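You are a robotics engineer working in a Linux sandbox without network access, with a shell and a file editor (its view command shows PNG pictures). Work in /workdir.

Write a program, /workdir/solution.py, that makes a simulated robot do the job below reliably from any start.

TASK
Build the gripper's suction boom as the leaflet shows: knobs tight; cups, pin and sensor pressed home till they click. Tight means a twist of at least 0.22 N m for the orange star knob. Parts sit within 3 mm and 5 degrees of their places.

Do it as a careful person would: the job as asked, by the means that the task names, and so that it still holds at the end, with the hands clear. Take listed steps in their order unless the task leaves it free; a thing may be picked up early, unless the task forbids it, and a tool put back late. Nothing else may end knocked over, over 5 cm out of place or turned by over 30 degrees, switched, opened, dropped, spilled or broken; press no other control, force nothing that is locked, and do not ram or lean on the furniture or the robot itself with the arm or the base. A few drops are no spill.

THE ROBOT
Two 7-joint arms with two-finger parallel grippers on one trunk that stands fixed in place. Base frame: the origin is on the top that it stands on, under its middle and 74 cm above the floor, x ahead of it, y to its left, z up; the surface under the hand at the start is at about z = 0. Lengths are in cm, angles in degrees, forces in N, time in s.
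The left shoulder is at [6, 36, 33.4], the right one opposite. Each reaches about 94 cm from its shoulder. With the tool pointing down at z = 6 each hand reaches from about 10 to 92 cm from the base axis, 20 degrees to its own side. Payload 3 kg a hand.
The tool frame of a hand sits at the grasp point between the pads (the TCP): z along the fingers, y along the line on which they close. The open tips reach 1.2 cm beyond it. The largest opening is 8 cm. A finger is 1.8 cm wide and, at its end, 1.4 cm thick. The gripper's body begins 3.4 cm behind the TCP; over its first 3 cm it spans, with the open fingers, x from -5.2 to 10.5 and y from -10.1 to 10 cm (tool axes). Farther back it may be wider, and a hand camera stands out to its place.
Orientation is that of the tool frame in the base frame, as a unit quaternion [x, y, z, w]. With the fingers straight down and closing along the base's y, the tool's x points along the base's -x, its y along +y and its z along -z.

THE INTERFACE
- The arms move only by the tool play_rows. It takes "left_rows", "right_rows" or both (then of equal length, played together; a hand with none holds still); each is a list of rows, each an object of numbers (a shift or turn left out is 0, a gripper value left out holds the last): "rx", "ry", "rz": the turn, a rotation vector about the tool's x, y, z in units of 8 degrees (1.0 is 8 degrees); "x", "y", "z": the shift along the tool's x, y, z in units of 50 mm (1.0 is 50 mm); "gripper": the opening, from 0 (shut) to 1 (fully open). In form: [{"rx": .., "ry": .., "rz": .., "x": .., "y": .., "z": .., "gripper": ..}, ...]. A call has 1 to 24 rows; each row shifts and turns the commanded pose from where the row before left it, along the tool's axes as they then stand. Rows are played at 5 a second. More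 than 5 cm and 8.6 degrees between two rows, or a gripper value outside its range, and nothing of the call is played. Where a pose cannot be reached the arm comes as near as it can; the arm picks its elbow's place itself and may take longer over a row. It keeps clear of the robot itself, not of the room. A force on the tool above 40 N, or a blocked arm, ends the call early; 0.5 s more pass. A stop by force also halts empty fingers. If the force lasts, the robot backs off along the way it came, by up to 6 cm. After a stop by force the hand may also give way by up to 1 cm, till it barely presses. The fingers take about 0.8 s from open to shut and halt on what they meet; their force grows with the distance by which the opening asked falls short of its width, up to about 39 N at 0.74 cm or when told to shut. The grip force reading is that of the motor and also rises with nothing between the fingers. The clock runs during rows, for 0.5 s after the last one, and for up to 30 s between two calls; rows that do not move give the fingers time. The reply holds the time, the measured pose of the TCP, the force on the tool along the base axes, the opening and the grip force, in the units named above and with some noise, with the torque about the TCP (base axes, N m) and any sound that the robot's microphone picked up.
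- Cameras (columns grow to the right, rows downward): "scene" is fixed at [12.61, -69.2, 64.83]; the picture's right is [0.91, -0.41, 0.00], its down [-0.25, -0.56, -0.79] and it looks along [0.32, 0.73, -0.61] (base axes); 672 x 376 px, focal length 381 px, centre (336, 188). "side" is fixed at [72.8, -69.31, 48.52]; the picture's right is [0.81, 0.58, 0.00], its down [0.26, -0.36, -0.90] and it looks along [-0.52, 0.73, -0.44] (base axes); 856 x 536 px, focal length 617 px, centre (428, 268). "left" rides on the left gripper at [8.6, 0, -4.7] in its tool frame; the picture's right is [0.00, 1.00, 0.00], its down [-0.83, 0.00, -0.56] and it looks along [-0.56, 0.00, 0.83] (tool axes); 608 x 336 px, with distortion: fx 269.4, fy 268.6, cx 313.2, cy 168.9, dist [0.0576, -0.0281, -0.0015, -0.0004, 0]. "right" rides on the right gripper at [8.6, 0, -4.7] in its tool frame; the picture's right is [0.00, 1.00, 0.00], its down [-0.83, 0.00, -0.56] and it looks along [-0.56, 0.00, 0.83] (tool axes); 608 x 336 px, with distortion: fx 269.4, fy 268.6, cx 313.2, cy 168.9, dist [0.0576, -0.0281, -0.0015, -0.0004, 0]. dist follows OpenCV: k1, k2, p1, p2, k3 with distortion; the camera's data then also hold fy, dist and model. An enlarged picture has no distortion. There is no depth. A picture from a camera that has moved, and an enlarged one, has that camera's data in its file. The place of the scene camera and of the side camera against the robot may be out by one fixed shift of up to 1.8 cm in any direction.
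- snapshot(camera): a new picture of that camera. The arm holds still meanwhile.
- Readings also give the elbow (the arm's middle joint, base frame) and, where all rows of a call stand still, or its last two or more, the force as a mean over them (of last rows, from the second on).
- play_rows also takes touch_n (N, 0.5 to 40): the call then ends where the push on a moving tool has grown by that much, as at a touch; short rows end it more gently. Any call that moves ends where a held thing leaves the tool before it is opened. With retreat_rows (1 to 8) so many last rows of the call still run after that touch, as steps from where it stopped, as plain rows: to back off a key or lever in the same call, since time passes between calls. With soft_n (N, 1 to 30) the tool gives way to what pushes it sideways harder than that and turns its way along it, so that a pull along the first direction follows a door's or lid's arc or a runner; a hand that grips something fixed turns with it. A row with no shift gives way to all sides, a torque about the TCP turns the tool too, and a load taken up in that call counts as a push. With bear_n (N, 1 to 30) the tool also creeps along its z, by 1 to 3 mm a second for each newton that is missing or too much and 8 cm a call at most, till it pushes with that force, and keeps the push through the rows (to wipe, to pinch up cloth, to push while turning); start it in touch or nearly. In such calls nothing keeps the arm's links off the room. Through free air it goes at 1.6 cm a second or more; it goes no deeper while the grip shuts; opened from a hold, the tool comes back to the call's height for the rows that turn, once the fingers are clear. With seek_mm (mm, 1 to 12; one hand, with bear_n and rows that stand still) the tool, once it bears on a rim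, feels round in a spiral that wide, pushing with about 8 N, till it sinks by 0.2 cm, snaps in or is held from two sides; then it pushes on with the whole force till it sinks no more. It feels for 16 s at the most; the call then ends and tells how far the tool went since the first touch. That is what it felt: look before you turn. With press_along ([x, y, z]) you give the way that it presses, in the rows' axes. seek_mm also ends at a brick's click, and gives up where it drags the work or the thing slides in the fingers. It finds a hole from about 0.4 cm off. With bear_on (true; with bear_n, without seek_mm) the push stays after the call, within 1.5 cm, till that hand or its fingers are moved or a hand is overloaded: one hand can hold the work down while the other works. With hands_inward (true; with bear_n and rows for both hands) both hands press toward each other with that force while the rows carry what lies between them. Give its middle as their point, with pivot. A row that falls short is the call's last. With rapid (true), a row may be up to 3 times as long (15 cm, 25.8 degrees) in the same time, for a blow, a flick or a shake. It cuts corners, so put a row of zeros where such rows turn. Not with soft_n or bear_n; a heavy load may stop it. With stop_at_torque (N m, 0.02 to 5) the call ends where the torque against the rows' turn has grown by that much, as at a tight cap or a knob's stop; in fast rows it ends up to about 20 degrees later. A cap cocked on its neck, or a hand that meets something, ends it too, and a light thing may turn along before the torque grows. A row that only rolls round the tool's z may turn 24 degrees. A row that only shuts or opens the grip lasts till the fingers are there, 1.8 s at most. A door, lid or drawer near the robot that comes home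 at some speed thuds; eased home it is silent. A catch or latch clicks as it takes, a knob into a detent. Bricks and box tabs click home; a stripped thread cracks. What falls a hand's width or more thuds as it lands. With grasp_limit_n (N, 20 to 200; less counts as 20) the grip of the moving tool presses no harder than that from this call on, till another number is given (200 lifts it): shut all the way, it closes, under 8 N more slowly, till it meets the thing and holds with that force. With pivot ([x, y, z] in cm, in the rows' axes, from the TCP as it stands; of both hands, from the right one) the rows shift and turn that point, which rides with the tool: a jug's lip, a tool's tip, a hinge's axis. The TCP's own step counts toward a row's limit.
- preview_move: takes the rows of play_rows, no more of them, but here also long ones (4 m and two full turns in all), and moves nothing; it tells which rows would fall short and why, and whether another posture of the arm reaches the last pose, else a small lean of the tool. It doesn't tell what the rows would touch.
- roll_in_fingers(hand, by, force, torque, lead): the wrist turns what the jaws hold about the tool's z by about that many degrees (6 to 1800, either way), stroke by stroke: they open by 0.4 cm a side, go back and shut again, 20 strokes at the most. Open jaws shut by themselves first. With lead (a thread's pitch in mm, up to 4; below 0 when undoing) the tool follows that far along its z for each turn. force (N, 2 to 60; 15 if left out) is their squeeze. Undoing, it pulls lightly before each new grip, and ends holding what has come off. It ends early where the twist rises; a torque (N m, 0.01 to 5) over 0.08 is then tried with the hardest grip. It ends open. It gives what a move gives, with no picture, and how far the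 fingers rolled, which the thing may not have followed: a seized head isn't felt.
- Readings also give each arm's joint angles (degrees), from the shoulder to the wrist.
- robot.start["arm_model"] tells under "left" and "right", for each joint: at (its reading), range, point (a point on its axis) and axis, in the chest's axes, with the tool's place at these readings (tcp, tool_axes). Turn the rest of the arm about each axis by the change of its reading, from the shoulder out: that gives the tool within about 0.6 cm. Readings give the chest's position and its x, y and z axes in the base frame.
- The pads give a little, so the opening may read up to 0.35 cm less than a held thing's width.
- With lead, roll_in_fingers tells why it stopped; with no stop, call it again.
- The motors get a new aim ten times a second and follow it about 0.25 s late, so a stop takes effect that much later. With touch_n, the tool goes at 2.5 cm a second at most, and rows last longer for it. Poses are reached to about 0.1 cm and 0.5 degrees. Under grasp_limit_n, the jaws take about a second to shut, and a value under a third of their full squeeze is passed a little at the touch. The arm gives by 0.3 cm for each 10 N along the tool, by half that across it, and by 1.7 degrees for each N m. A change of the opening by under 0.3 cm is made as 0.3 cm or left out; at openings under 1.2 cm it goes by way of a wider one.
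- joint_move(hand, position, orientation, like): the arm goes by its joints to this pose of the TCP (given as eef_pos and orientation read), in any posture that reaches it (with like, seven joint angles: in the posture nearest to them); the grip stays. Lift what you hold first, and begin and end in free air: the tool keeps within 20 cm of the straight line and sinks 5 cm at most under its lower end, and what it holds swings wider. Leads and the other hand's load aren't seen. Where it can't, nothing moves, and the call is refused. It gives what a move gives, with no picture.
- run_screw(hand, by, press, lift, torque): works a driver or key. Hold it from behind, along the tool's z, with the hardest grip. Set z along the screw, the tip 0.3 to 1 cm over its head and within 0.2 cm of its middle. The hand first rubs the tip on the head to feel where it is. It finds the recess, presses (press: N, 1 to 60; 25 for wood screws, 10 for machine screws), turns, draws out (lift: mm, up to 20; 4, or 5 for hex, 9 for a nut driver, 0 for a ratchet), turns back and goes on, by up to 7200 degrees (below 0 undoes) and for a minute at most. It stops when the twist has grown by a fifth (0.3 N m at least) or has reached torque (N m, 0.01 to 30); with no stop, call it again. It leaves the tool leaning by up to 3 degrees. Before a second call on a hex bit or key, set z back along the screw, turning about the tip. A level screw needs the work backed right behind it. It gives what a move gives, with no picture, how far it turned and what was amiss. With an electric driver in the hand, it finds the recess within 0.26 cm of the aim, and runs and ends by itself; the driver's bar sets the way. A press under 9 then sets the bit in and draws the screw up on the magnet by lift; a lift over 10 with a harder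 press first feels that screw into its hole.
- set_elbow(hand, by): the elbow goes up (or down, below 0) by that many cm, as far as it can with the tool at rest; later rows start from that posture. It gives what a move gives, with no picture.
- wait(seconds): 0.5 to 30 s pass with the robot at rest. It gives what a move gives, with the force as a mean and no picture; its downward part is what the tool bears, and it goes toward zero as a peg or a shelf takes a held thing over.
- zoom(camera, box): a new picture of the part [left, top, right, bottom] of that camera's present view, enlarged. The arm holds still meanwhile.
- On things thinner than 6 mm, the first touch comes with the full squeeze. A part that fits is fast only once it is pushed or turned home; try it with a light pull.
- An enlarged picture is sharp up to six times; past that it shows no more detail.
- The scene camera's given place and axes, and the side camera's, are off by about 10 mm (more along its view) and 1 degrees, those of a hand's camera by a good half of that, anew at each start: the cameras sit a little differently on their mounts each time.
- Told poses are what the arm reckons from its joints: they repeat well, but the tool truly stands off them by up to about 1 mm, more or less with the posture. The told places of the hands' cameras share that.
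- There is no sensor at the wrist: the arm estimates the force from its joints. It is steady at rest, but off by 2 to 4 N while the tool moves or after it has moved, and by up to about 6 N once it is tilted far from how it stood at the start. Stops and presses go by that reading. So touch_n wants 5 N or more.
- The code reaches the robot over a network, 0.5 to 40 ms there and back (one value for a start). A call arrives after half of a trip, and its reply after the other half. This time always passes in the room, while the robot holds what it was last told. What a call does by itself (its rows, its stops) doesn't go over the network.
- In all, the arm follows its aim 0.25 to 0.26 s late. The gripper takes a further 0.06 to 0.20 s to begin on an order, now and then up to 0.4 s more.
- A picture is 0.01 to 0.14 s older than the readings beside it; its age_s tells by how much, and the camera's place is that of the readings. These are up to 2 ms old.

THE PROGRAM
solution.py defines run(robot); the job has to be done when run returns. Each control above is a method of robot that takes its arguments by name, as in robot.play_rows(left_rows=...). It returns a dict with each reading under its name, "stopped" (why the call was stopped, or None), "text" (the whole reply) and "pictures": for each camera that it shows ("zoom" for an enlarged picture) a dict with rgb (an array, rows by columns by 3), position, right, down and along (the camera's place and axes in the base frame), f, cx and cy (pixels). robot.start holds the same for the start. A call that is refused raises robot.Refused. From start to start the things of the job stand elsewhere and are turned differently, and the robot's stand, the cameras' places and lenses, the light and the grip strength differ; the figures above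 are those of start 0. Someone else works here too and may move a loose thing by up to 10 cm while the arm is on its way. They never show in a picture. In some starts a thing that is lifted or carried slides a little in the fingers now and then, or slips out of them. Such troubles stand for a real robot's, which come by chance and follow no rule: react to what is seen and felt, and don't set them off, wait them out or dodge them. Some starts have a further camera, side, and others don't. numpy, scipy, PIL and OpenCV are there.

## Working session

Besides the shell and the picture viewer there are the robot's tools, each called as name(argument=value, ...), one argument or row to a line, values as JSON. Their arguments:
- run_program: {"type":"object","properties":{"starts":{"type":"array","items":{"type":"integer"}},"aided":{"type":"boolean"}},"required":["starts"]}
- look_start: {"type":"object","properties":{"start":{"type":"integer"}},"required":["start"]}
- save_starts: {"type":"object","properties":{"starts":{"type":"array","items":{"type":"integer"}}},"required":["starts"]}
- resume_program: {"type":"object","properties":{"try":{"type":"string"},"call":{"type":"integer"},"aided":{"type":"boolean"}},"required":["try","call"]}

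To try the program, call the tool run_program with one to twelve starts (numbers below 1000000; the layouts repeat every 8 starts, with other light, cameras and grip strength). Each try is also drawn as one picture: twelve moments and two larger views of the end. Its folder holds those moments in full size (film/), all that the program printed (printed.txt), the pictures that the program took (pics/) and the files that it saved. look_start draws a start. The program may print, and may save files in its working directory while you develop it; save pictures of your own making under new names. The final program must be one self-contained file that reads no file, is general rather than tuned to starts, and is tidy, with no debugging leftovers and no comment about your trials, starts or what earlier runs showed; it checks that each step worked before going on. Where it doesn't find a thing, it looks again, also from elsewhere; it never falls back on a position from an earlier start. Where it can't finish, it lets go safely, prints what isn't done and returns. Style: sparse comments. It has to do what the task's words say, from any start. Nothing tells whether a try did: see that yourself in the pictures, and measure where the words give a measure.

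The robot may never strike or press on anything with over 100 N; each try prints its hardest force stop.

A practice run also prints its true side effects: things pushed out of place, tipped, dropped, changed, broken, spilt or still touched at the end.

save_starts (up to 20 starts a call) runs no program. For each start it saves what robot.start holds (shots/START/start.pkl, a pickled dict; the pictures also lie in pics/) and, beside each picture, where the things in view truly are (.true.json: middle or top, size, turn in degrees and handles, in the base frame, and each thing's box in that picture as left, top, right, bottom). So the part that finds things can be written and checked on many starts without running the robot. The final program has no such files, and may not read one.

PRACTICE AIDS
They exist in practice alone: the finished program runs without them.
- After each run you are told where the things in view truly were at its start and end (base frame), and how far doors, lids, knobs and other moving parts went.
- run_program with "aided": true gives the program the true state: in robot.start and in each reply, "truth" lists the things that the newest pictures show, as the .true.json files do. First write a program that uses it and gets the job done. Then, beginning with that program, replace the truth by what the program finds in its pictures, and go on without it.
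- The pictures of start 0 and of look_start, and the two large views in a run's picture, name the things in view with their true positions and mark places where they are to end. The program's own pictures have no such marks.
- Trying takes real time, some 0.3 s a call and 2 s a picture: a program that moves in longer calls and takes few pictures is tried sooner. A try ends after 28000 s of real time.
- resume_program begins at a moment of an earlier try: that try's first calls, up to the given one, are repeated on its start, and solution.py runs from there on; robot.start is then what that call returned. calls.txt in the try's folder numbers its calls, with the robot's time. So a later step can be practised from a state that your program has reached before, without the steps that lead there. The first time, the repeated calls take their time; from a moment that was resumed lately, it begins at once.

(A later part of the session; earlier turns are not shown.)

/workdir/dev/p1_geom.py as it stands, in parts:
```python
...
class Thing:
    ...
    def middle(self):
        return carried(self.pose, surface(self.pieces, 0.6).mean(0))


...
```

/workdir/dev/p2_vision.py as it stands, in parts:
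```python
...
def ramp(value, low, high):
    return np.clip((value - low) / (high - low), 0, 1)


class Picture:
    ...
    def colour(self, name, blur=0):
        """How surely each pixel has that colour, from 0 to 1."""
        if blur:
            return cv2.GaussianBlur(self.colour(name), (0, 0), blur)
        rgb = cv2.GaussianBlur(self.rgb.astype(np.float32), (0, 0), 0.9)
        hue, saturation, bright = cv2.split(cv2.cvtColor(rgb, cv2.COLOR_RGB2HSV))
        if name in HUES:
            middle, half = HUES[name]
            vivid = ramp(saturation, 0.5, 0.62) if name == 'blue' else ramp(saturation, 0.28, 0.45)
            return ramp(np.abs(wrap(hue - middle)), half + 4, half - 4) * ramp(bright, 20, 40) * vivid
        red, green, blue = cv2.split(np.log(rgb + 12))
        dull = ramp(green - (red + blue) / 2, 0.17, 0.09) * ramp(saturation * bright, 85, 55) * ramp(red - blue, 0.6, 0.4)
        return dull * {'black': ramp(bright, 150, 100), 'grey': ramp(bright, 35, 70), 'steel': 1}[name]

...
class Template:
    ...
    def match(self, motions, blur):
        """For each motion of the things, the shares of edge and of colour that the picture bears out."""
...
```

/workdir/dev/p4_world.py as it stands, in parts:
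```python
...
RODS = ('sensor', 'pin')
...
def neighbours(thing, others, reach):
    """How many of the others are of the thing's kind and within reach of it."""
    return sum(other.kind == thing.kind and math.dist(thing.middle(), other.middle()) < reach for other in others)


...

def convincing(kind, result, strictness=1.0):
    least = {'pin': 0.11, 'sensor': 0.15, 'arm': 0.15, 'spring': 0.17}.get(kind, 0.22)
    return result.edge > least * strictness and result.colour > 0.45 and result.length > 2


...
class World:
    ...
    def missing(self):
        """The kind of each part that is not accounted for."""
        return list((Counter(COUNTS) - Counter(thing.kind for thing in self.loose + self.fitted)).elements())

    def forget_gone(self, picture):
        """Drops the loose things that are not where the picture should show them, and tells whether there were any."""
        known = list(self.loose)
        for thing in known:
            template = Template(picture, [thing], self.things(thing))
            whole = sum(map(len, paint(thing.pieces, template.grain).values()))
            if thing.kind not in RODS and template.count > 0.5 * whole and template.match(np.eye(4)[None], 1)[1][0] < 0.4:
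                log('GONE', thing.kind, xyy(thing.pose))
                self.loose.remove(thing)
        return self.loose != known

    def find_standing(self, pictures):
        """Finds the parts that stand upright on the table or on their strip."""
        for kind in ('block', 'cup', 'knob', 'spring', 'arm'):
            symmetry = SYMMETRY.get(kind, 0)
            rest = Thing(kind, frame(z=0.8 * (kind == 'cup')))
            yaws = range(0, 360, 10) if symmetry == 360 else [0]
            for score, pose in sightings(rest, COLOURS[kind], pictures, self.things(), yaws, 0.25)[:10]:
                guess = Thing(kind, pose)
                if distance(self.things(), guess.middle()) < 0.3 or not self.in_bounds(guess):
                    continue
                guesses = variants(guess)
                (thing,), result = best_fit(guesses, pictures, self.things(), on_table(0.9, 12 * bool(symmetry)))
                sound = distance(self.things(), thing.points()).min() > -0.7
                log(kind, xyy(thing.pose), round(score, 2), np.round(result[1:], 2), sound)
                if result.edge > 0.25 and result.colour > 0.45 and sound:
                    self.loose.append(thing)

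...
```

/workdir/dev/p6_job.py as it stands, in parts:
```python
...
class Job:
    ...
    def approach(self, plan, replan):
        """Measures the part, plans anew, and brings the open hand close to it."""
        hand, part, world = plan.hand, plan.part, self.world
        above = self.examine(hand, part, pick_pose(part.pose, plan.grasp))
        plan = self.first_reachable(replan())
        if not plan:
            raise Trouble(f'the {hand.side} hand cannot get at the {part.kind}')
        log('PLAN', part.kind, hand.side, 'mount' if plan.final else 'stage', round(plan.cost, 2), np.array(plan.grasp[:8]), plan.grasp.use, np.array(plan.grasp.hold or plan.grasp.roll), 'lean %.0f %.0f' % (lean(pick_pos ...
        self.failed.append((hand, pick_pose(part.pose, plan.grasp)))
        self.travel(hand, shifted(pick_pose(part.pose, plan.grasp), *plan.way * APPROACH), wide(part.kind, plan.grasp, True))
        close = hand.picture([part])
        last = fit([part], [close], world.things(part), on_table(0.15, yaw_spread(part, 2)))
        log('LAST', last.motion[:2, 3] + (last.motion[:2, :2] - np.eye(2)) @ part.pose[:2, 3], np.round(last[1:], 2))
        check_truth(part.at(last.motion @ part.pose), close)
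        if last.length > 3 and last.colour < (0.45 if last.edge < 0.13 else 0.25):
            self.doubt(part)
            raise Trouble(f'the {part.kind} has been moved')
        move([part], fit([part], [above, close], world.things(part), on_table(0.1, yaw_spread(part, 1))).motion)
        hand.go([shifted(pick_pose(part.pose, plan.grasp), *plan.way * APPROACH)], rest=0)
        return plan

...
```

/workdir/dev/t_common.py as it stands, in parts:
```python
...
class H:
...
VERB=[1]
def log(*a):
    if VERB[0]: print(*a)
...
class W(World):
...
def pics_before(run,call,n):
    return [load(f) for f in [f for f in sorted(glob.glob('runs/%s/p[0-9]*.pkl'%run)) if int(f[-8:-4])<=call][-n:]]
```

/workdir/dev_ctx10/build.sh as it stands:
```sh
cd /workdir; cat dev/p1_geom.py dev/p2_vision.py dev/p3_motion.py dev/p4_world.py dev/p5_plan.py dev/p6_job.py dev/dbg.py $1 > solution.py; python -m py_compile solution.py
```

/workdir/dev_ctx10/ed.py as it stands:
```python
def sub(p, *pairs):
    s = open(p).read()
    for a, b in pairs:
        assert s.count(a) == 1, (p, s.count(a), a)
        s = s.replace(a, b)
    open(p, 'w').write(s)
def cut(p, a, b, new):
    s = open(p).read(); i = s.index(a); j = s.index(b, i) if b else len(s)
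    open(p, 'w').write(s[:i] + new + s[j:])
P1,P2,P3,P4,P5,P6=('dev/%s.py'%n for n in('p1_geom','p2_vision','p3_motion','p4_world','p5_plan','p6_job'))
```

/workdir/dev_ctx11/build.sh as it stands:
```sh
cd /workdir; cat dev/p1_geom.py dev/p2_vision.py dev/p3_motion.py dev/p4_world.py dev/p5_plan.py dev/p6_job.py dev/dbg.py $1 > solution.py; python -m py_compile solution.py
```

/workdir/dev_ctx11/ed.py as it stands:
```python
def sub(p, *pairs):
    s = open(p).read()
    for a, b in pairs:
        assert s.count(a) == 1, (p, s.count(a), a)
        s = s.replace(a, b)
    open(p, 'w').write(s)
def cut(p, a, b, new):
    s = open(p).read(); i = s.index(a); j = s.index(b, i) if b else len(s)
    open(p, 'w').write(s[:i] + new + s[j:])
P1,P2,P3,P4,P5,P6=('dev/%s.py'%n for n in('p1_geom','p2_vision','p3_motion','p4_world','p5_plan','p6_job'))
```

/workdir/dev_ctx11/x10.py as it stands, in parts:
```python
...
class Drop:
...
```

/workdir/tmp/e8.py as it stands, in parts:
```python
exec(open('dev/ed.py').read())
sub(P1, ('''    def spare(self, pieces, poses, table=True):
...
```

View /workdir/tmp/a.png

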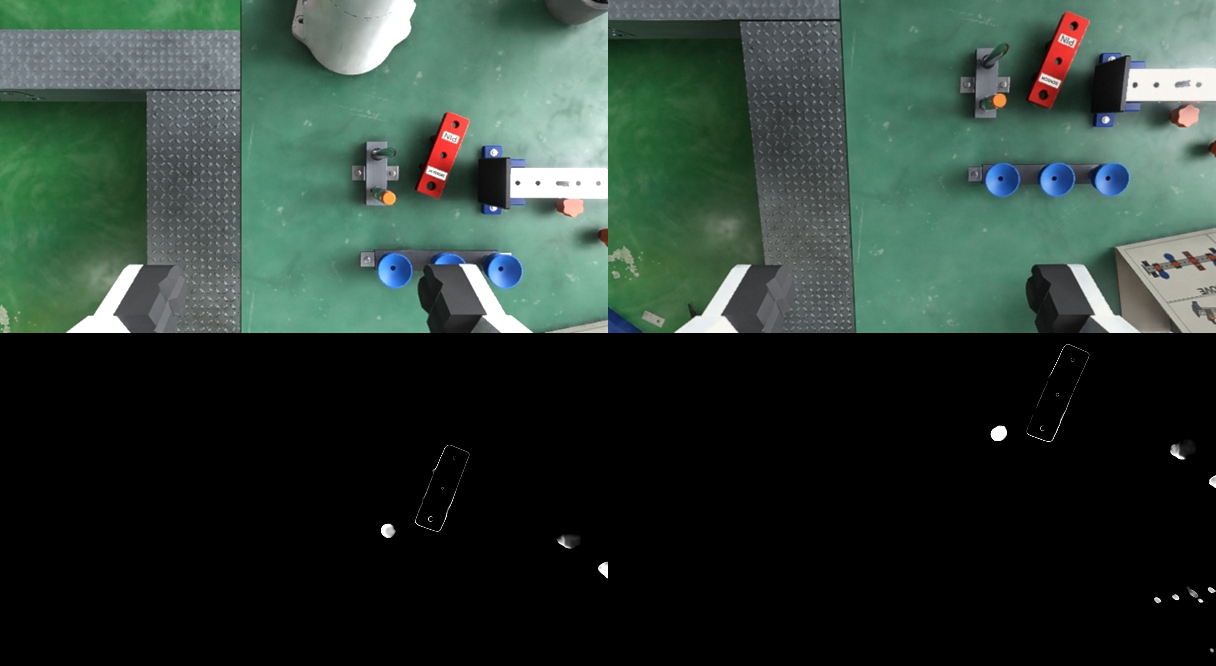

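```bash
cd /workdir; cat > tmp/e.py <<'E'
exec(open('dev/ed.py').read())
sub(P2,("'black': ramp(bright, 150, 100)","'black': 0.6 + 0.4 * ramp(bright, 150, 100)"))
sub(P4,('''def convincing(kind, result, strictness=1.0):''','''def faint(edge, colour):
    """Whether too little shows of a thing; a clear outline makes up for a colour that glare has washed out."""
    return colour + 1.5 * edge < 0.6


def convincing(kind, result, strictness=1.0):'''),
("and result.colour > 0.45 and result.length > 2","and not faint(result.edge, result.colour) and result.length > 2"),
("template.match(np.eye(4)[None], 1)[1][0] < 0.4:","faint(*template.match(np.eye(4)[None], 1))[0]:"),
("if result.edge > 0.25 and result.colour > 0.45 and sound:","if result.edge > 0.25 and not faint(result.edge, result.colour) and sound:"))
sub(P6,("last.colour < (0.45 if last.edge < 0.13 else 0.25)","faint(last.edge, last.colour)"))
E
python tmp/e.py; export OMP_NUM_THREADS=1 OPENBLAS_NUM_THREADS=1
grep -h " LAST " runs/03[0-9]*/log.txt runs/04*/log.txt | sed 's/.*\] \[//; s/\]//' | awk '{print $2+1.5*$1, $0}' | sort -n | head -12
cat > dev/t34.py <<'E'
exec(open('dev/t_common.py').read())
VERB[0]=0
class HH:
    shoulder=None
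for run in sys.argv[1:]:
    L=open('runs/%s/log.txt'%run).read().split('\n')
    cal=[l for l in L if ' CAL ' in l]; n=int(cal[-1].split()[0])
    pics=pics_before(run,n,99); M={p.d['side']:p.d['mount'] for p in pics_before(run,400,60)}
    for p in pics: p.hand=H(M.get(p.d['side'],p.d['mount']))
    w=W(run,pics); T=w.loose; w.loose=[t for t in T if t.kind in RODS]; w.fixed=[t for t in w.fixed if t.kind!='strip']; w.fitted=[]
    t0=time.time(); w.find_standing(pics)
    print(run,len(w.loose),w.missing(),'extra',[(t.kind,t.middle().round()) for t in w.loose if not neighbours(t,T,0.7)],round(time.time()-t0))
E
python dev/t34.py 040_start44 040_start42 040_start45 040_start46 040_start47 040_start48 & python dev/t34.py 040_start50 040_start52 040_start53 040_start54 040_start55 040_start56; wait
```

```text
0.015  0.01  0.   15.3 
0.015  0.01  0.   15.45
0.015  0.01  0.   18.15
0.015  0.01  0.   18.15
0.015  0.01  0.   22.05
0.015 0.01 0.   5.55
0.03  0.02  0.   17.7 
0.03  0.02  0.   18.  
0.86  0.28  0.44 40.25
0.895  0.29  0.46 39.79
0.92  0.3   0.47 39.56
0.92  0.3   0.47 39.56
040_start44 16 [] extra [] 10
040_start42 16 [] extra [] 10
040_start45 16 [] extra [] 13
040_start46 16 [] extra [] 10
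040_start47 16 [] extra [] 11
040_start48 16 [] extra [] 10
040_start50 16 [] extra [] 10
040_start52 16 [] extra [] 10
040_start53 16 [] extra [] 12
040_start54 16 [] extra [] 10
040_start55 16 [] extra [] 12
040_start56 16 [] extra [] 11
```

```bash
cd /workdir; cat >> dev/x13.py <<'E'
Drop.chance = staticmethod(lambda kind: {'pin': 0.7, 'sensor': 0.6, 'cup': 0.15}.get(kind, 0) * (Drop.count < 6))
E
sh dev/build.sh "dev/x10.py dev/x13.py"; cat dev/p3_motion.py
```

```text
# ---------------------------------------------------------------- one arm

FULL_OPENING, SHUT = 8.0, 0.3
CAMERA_TILT = 34.0
WRIST, WRIST_OFFSET, UPPER_ARM, FOREARM = 20.7, 8.8, 32.7, 39.3
SHOULDER_BULGE = (0, -4, 0)


def axes_of(data):
    u, _, v = np.linalg.svd(np.c_[data['right'], data['down'], data['along']])
    return u @ v


def between(a, b, step, swing=8.0):
    """Poses on the straight way from a to b, without a."""
    turn = turn_between(a, b)
    count = max(1, math.ceil(gap(a, b) / step - 1e-6), math.ceil(np.linalg.norm(turn) / swing - 1e-6))
    return [pose_of(a[:3, 3] + share * (b[:3, 3] - a[:3, 3]), (a @ twist(np.r_[0, 0, 0, share * turn]))[:3, :3])
            for share in np.arange(1, count + 1) / count]


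def through(poses, step, swing=8.0):
    return [pose for a, b in zip(poses, poses[1:]) for pose in between(a, b, step, swing)]


class Hand:
    def __init__(self, robot, side):
        self.robot, self.side = robot, side
        self.outward = 1 if side == 'left' else -1
        self.reply = robot.start
        self.model = {name: np.array(robot.start['arm_model'][side][name], float)
                      for name in ('at', 'range', 'point', 'axis', 'tcp', 'tool_axes')}
        self.chest = frame(*robot.start['chest position'])
        shoulders = {name: carried(self.chest, robot.start['arm_model'][name]['point'][0]) for name in ('left', 'right')}
        self.shoulder = shoulders.pop(side).tolist()
        self.neighbour = (shoulders.popitem()[1] + SHOULDER_BULGE).tolist()
        self.lens = robot.start['pictures'][side]
        self.told_mount = inverse(self.pose) @ pose_of(self.lens['position'], axes_of(self.lens))
        self.mount = self.told_mount
        self.commanded = self.pose
        self.load = self.origin = self.look = self.held_width = None
        self.sounds, self.bumped, self.elbow_limit = [], False, math.inf

    def reading(self, name):
        return self.reply[f'{self.side}_{name}']

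    @property
    def pose(self):
        return pose_of(self.reading('eef_pos'), Rotation.from_quat(self.reading('orientation')).as_matrix())

    @property
    def opening(self):
        return self.reading('opening')

    @property
    def joints(self):
        return np.array(self.reading('joint angles'), float)

    @property
    def aim(self):
        """The commanded pose; the load moves with it."""
        return self.commanded

    @aim.setter
    def aim(self, pose):
        if self.load:
            self.load.pose = pose @ inverse(self.commanded) @ self.load.pose
        self.commanded = pose

    def rows(self, poses):
        """Rows to the poses, in the steps of 0.01 cm and 0.01 degrees that the robot takes, and the pose where they end."""
        rows, end = [], self.aim
        for pose in poses:
            step = np.r_[carried(inverse(end), pose[:3, 3]), turn_between(end, pose)].round(2)
            rows.append(dict(zip(('x', 'y', 'z', 'rx', 'ry', 'rz'), (step / (5, 5, 5, 8, 8, 8)).tolist())))
            end = end @ twist(step)
        return rows, end

    def play(self, poses, opening=None, rest=1, **options):
        """Plays the poses as rows and tells whether they ran to their end."""
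        if self.outward > 0 and gap(self.aim, poses[-1]) > 2 and self.elbow_clear(self.joints, poses, margin=0)[1] < len(poses):
            log('ELBOW GUARD')
            return False
        poses = [*poses, *[poses[-1]] * rest]
        for first in range(0, len(poses), 24):
            rows, end = self.rows(poses[first:first + 24])
            if opening is not None and first == 0:
                rows[0]['gripper'] = min(1.0, opening / FULL_OPENING)
            self.reply = self.robot.play_rows(**{self.side + '_rows': rows}, **options)
            self.sounds += self.reply.get('heard', '').replace(',', ' ').split()
            pose = self.pose
            if self.reply['stopped'] or 'out of reach' in self.reply['text']:
                self.aim = pose
                return False
            self.aim = end
        return True

    def go(self, poses, step=3.0, **options):
        """Moves through free air, by feel after a bump, and backs off where it cannot go on."""
        way = [self.aim, *through([self.aim, *poses], step)]
        if self.play(way[1:], **options, **({'touch_n': 15} if self.bumped else {})):
            error = np.r_[carried(inverse(self.aim), self.pose[:3, 3]), turn_between(self.aim, self.pose)]
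            self.aim, self.bumped = self.aim @ twist(0.3 * error), False
            return
        why = self.reply['stopped']
        if 'left the tool' not in (why or ''):
            reached = np.argmin([gap(pose, self.aim) + np.linalg.norm(turn_between(pose, self.aim)) / 3 for pose in way])
            self.play(through([self.aim, *way[max(0, reached - 8):max(1, reached)][::-1]], step))
            self.bumped = bool(why)
        raise Trouble(f'the {self.side} hand was stopped: {why}') if why else OutOfReach(f'the {self.side} hand fell short')

    def feel(self, pose, step, force=6.0):
        """Moves toward the pose and tells whether the hand met something."""
        return not self.play(between(self.aim, pose, step), rest=0, touch_n=force)

    def grip(self, opening, **options):
        self.play([self.aim], opening, rest=2, **options)

    def holds(self):
        return self.opening > max(SHUT, self.held_width - 0.9)

    def linkage(self, joints):
        """The tool's pose at these joint angles, a point on each joint's axis, and how each joint moves the tool."""
        model, pose, points, axes = self.model, self.chest, [], []
        turns = Rotation.from_rotvec(model['axis'] * (joints - model['at'])[:, None], degrees=True).as_matrix()
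        for point, axis, turn in zip(model['point'], model['axis'], turns):
            points.append(carried(pose, point))
            axes.append(pose[:3, :3] @ axis)
            pose = pose @ pose_of(point - turn @ point, turn)
        tool = pose @ pose_of(model['tcp'], model['tool_axes'].T)
        return tool, np.array(points), np.c_[np.cross(axes, tool[:3, 3] - points) / 100, axes].T

    def posture(self, joints, pose):
        """The joint angles that the arm comes to on going to the pose, which it does by the least turns."""
        low, high = self.model['range'].T
        for _ in range(3):
            tool, _, effect = self.linkage(joints)
            error = np.r_[(pose - tool)[:3, 3] / 100, tool[:3, :3] @ np.radians(turn_between(tool, pose))]
            for _ in range(2):
                change = np.degrees(effect.T @ np.linalg.solve(effect @ effect.T + 1e-4 * np.eye(6), error))
                effect = effect * np.where(change > 0, joints < high, joints > low)
            joints = np.clip(joints + change, low, high)
        return joints

    def elbow_clear(self, joints, poses, slack=13, margin=2):
        """For how many of the poses the elbow would stay within slack of the arm's upright plane, and off the fence."""
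        limit = max(self.elbow_limit - margin, self.linkage(joints)[1][3, 1] + 0.1)
        strays = []
        for pose in poses:
            joints = self.posture(joints, pose)
            shoulder, elbow, wrist = self.linkage(joints)[1][[0, 3, 4]]
            if elbow[1] > limit:
                break
            across = np.cross(UP, wrist - shoulder)
            strays.append(max(abs((elbow - shoulder) @ across) / np.linalg.norm(across), abs(joints[2]) / 3.2) > slack)
        return [*strays, True].index(True), len(strays)

    def swing_elbow(self, poses):
        """Swings the elbow, with the tool at rest, to where it best stays clear on the way through the poses."""
        start = self.posture(self.joints, self.aim)
        limit, ways = max(self.elbow_limit - 2, self.reading('elbow')[1] + 0.5), [[start]]
        for sign in (-1, 1):
            way, direction = [start], sign * np.linalg.svd(self.linkage(start)[2])[2][-1]
            for _ in range(16):
                idle = np.linalg.svd(self.linkage(way[-1])[2])[2][-1]
                direction = idle * np.sign(idle @ direction)
                joints = self.posture(way[-1] + 12 * direction, self.aim)
                tool, points, _ = self.linkage(joints)
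                if gap(tool, self.aim) > 0.05 or points[3, 1] > limit or abs(joints[2]) > max(50, abs(start[2])):
                    break
                way = [*way, joints]
                ways.append(way)
        way = max(ways, key=lambda way: sum(self.elbow_clear(way[-1], poses)) - abs(way[-1][2]) / 8 - len(way) / 4)
        with suppress(self.robot.Refused):
            for joints in way[1:]:
                self.reply = self.robot.joint_move(hand=self.side, position=self.aim[:3, 3].tolist(), like=joints.tolist(),
                                                   orientation=Rotation.from_matrix(self.aim[:3, :3]).as_quat().tolist())
                if self.reply['stopped']:
                    self.aim, self.bumped = self.pose, True
                    raise Trouble(f'the {self.side} elbow was stopped')
        log('SWING', len(way) - 1, start.round(), way[-1].round())

    def journey(self, poses, opening):
        """Moves through the poses, and swings the elbow back on the way where it would stray."""
        poses = through([self.aim, *poses], 3.0 if self.load else 4.0)
        while poses:
            if self.elbow_clear(self.joints, poses)[0] < len(poses):
                self.swing_elbow(poses)
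            straight, safe = self.elbow_clear(self.joints, poses)
            count = straight or min(safe, 3)
            if not count:
                raise OutOfReach(f'the {self.side} elbow has no room')
            self.go(poses[:count], 4.5, opening=opening, rest=2)
            poses = poses[count:]

    def reaches(self, poses):
        picks = np.unique(np.linspace(0, len(poses) - 1, 24).round().astype(int))
        try:
            reply = self.robot.preview_move(**{self.side + '_rows': self.rows([poses[k] for k in picks])[0]})
        except self.robot.Refused:
            return False
        return 'fall short' not in reply['text']

    def bearing(self, pose):
        """The pose's heading from the shoulder, and the tool's roll against that heading."""
        (xx, yx, _, x), (xy, yy, _, y) = pose[:2].tolist()
        heading = math.degrees(math.atan2(y - self.shoulder[1], x - self.shoulder[0]))
        middle = -45 * self.outward
        return heading, middle + wrap(math.degrees(math.atan2(-xy - yx, yy - xx)) - heading - middle)

    def polar(self, pose):
        """Radius, heading and height about the shoulder, and the tool's roll and lean against that heading."""
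        heading, roll = self.bearing(pose)
        up = frame(yaw=-heading)[:3, :3] @ -pose[:3, 2]
        swing = np.array([-up[1], up[0]]) * math.degrees(math.acos(np.clip(up[2], -1, 1))) / (math.hypot(*up[:2]) + 1e-12)
        return np.array([math.dist(pose[:2, 3], self.shoulder[:2]), heading, pose[2, 3], roll, *swing])

    def from_polar(self, radius, heading, z, roll=0.0, swing_x=0.0, swing_y=0.0):
        return frame(*self.shoulder[:2], z, heading) @ twist([radius, 0, 0, swing_x, swing_y, 0]) @ frame(yaw=roll) @ DOWN

    def arc(self, a, b):
        """Poses from a to b that keep off the shoulder and inside the range of the last joint."""
        start, end = self.polar(a), self.polar(b)
        change = np.abs(end - start)
        count = math.ceil(max(gap(a, b) / 5, (change[1] + change[3] + change[4:].sum()) / 15, 1))
        return [self.from_polar(*(start + (end - start) * k / count)) for k in range(1, count)] + [b]

    def wrist(self, pose):
        (dx, x), (dy, y), (dz, z) = pose[:3, 2:].tolist()
        heading = math.atan2(y - self.shoulder[1], x - self.shoulder[0])
        cos, sin = math.cos(heading), math.sin(heading)
        outward = dx * cos + dy * sin
        offset = WRIST_OFFSET / (math.hypot(dz, outward) + 1e-9)
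        return x - WRIST * dx + offset * dz * cos, y - WRIST * dy + offset * dz * sin, z - WRIST * dz - offset * outward

    def forearm(self, wrist):
        """The frame at the wrist whose z points to the elbow, as that stands over the arm."""
        x, y, z = (a - b for a, b in zip(wrist, self.shoulder))
        span = math.hypot(x, y, z)
        bend = math.acos(min(1.0, (FOREARM ** 2 + span ** 2 - UPPER_ARM ** 2) / (2 * FOREARM * span)))
        return frame(*wrist, math.degrees(math.atan2(y, x)), math.degrees(bend - math.asin(z / span)) - 90)

    def room(self, around, poses, opening):
        """The least distance that the hand, its wrist and the forearm have to spare at these poses."""
        least = around.room(poses, opening)
        if least > 0:
            wrists = [self.wrist(pose) for pose in poses if lean(pose) > 20 or math.dist(pose[:3, 3], self.shoulder) > 58]
            if wrists:
                least = min(least, around.spare(WRIST_HOUSING, [frame(*wrist) for wrist in wrists]) - 0.5)
            if far := [self.forearm(wrist) for wrist in wrists if wrist[0] > 45 and wrist[2] < 36]:
                least = min(least, around.spare(FOREARM_TUBE, far) - 0.5)
        return least

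    def strain(self, pose):
        """How awkward the pose is for the arm; infinite where it is out of the question."""
        heading, roll = self.bearing(pose)
        wrist = self.wrist(pose)
        span = math.dist(wrist, self.shoulder)
        roll = abs(roll + 45 * self.outward)
        apart = math.dist(wrist, self.neighbour)
        if not 21.5 < span < 71 or roll > 160 or abs(heading) > 110 or apart < 18.5:
            return math.inf
        if self.outward > 0 and wrist[1] + FOREARM * self.forearm(wrist)[1, 2] > self.elbow_limit - 2:
            return math.inf
        return (max(0, 24 - span) * 0.5 + max(0, span - 58) * 0.15 + max(0, roll - 115) * 0.06 + roll * 0.002
                + max(0, -heading * self.outward - 70) * 0.1 + max(0, 23 - apart) * 0.8 + max(0, 15 - wrist[2]) * 0.5)

    def eased(self, pose):
        """The pose, taken farther from the shoulder where it would fold the arm up."""
        place = self.polar(pose)
        while place[0] < 40 and self.strain(self.from_polar(*place)) > 1.2:
            place[0] += 2
        return self.from_polar(*place)

    def picture(self, things=None, border=1.0):
        """A picture of the things, enlarged, or of the whole view."""
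        size = np.array(self.lens['rgb'].shape[1::-1], float)
        middle, half = size / 2, size / 2
        if things:
            local = carried(inverse(self.pose @ self.mount), np.vstack([thing.points(1.0) for thing in things]))
            depth = np.maximum(local[:, 2:], 3.0)
            pixels = local[:, :2] / depth * self.lens['f'] + (self.lens['cx'], self.lens['cy'])
            pad = border * self.lens['f'] / np.median(depth)
            low, high = np.clip([pixels.min(0) - pad, pixels.max(0) + pad], 0, size)
            half = size / 2 * np.clip(((high - low) / size).max(), 0.2, 1)
            middle = np.clip((low + high) / 2, half, size - half)
        reply = self.robot.zoom(camera=self.side, box=np.r_[middle - half, middle + half].round().astype(int).tolist())
        data = reply['pictures']['zoom']
        tool = pose_of(self.reading('eef_pos'), axes_of(data) @ self.told_mount[:3, :3].T)
        return Picture(data, self, tool, self.opening)

    def viewing(self, point, span, yaw, tilt=-CAMERA_TILT):
        """The tool pose from which the camera looks at the point."""
        pose = frame(yaw=yaw, pitch=-tilt) @ DOWN
        return shifted(pose, *(np.asarray(point) - carried(pose @ self.mount, (0, 0, span))))
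```

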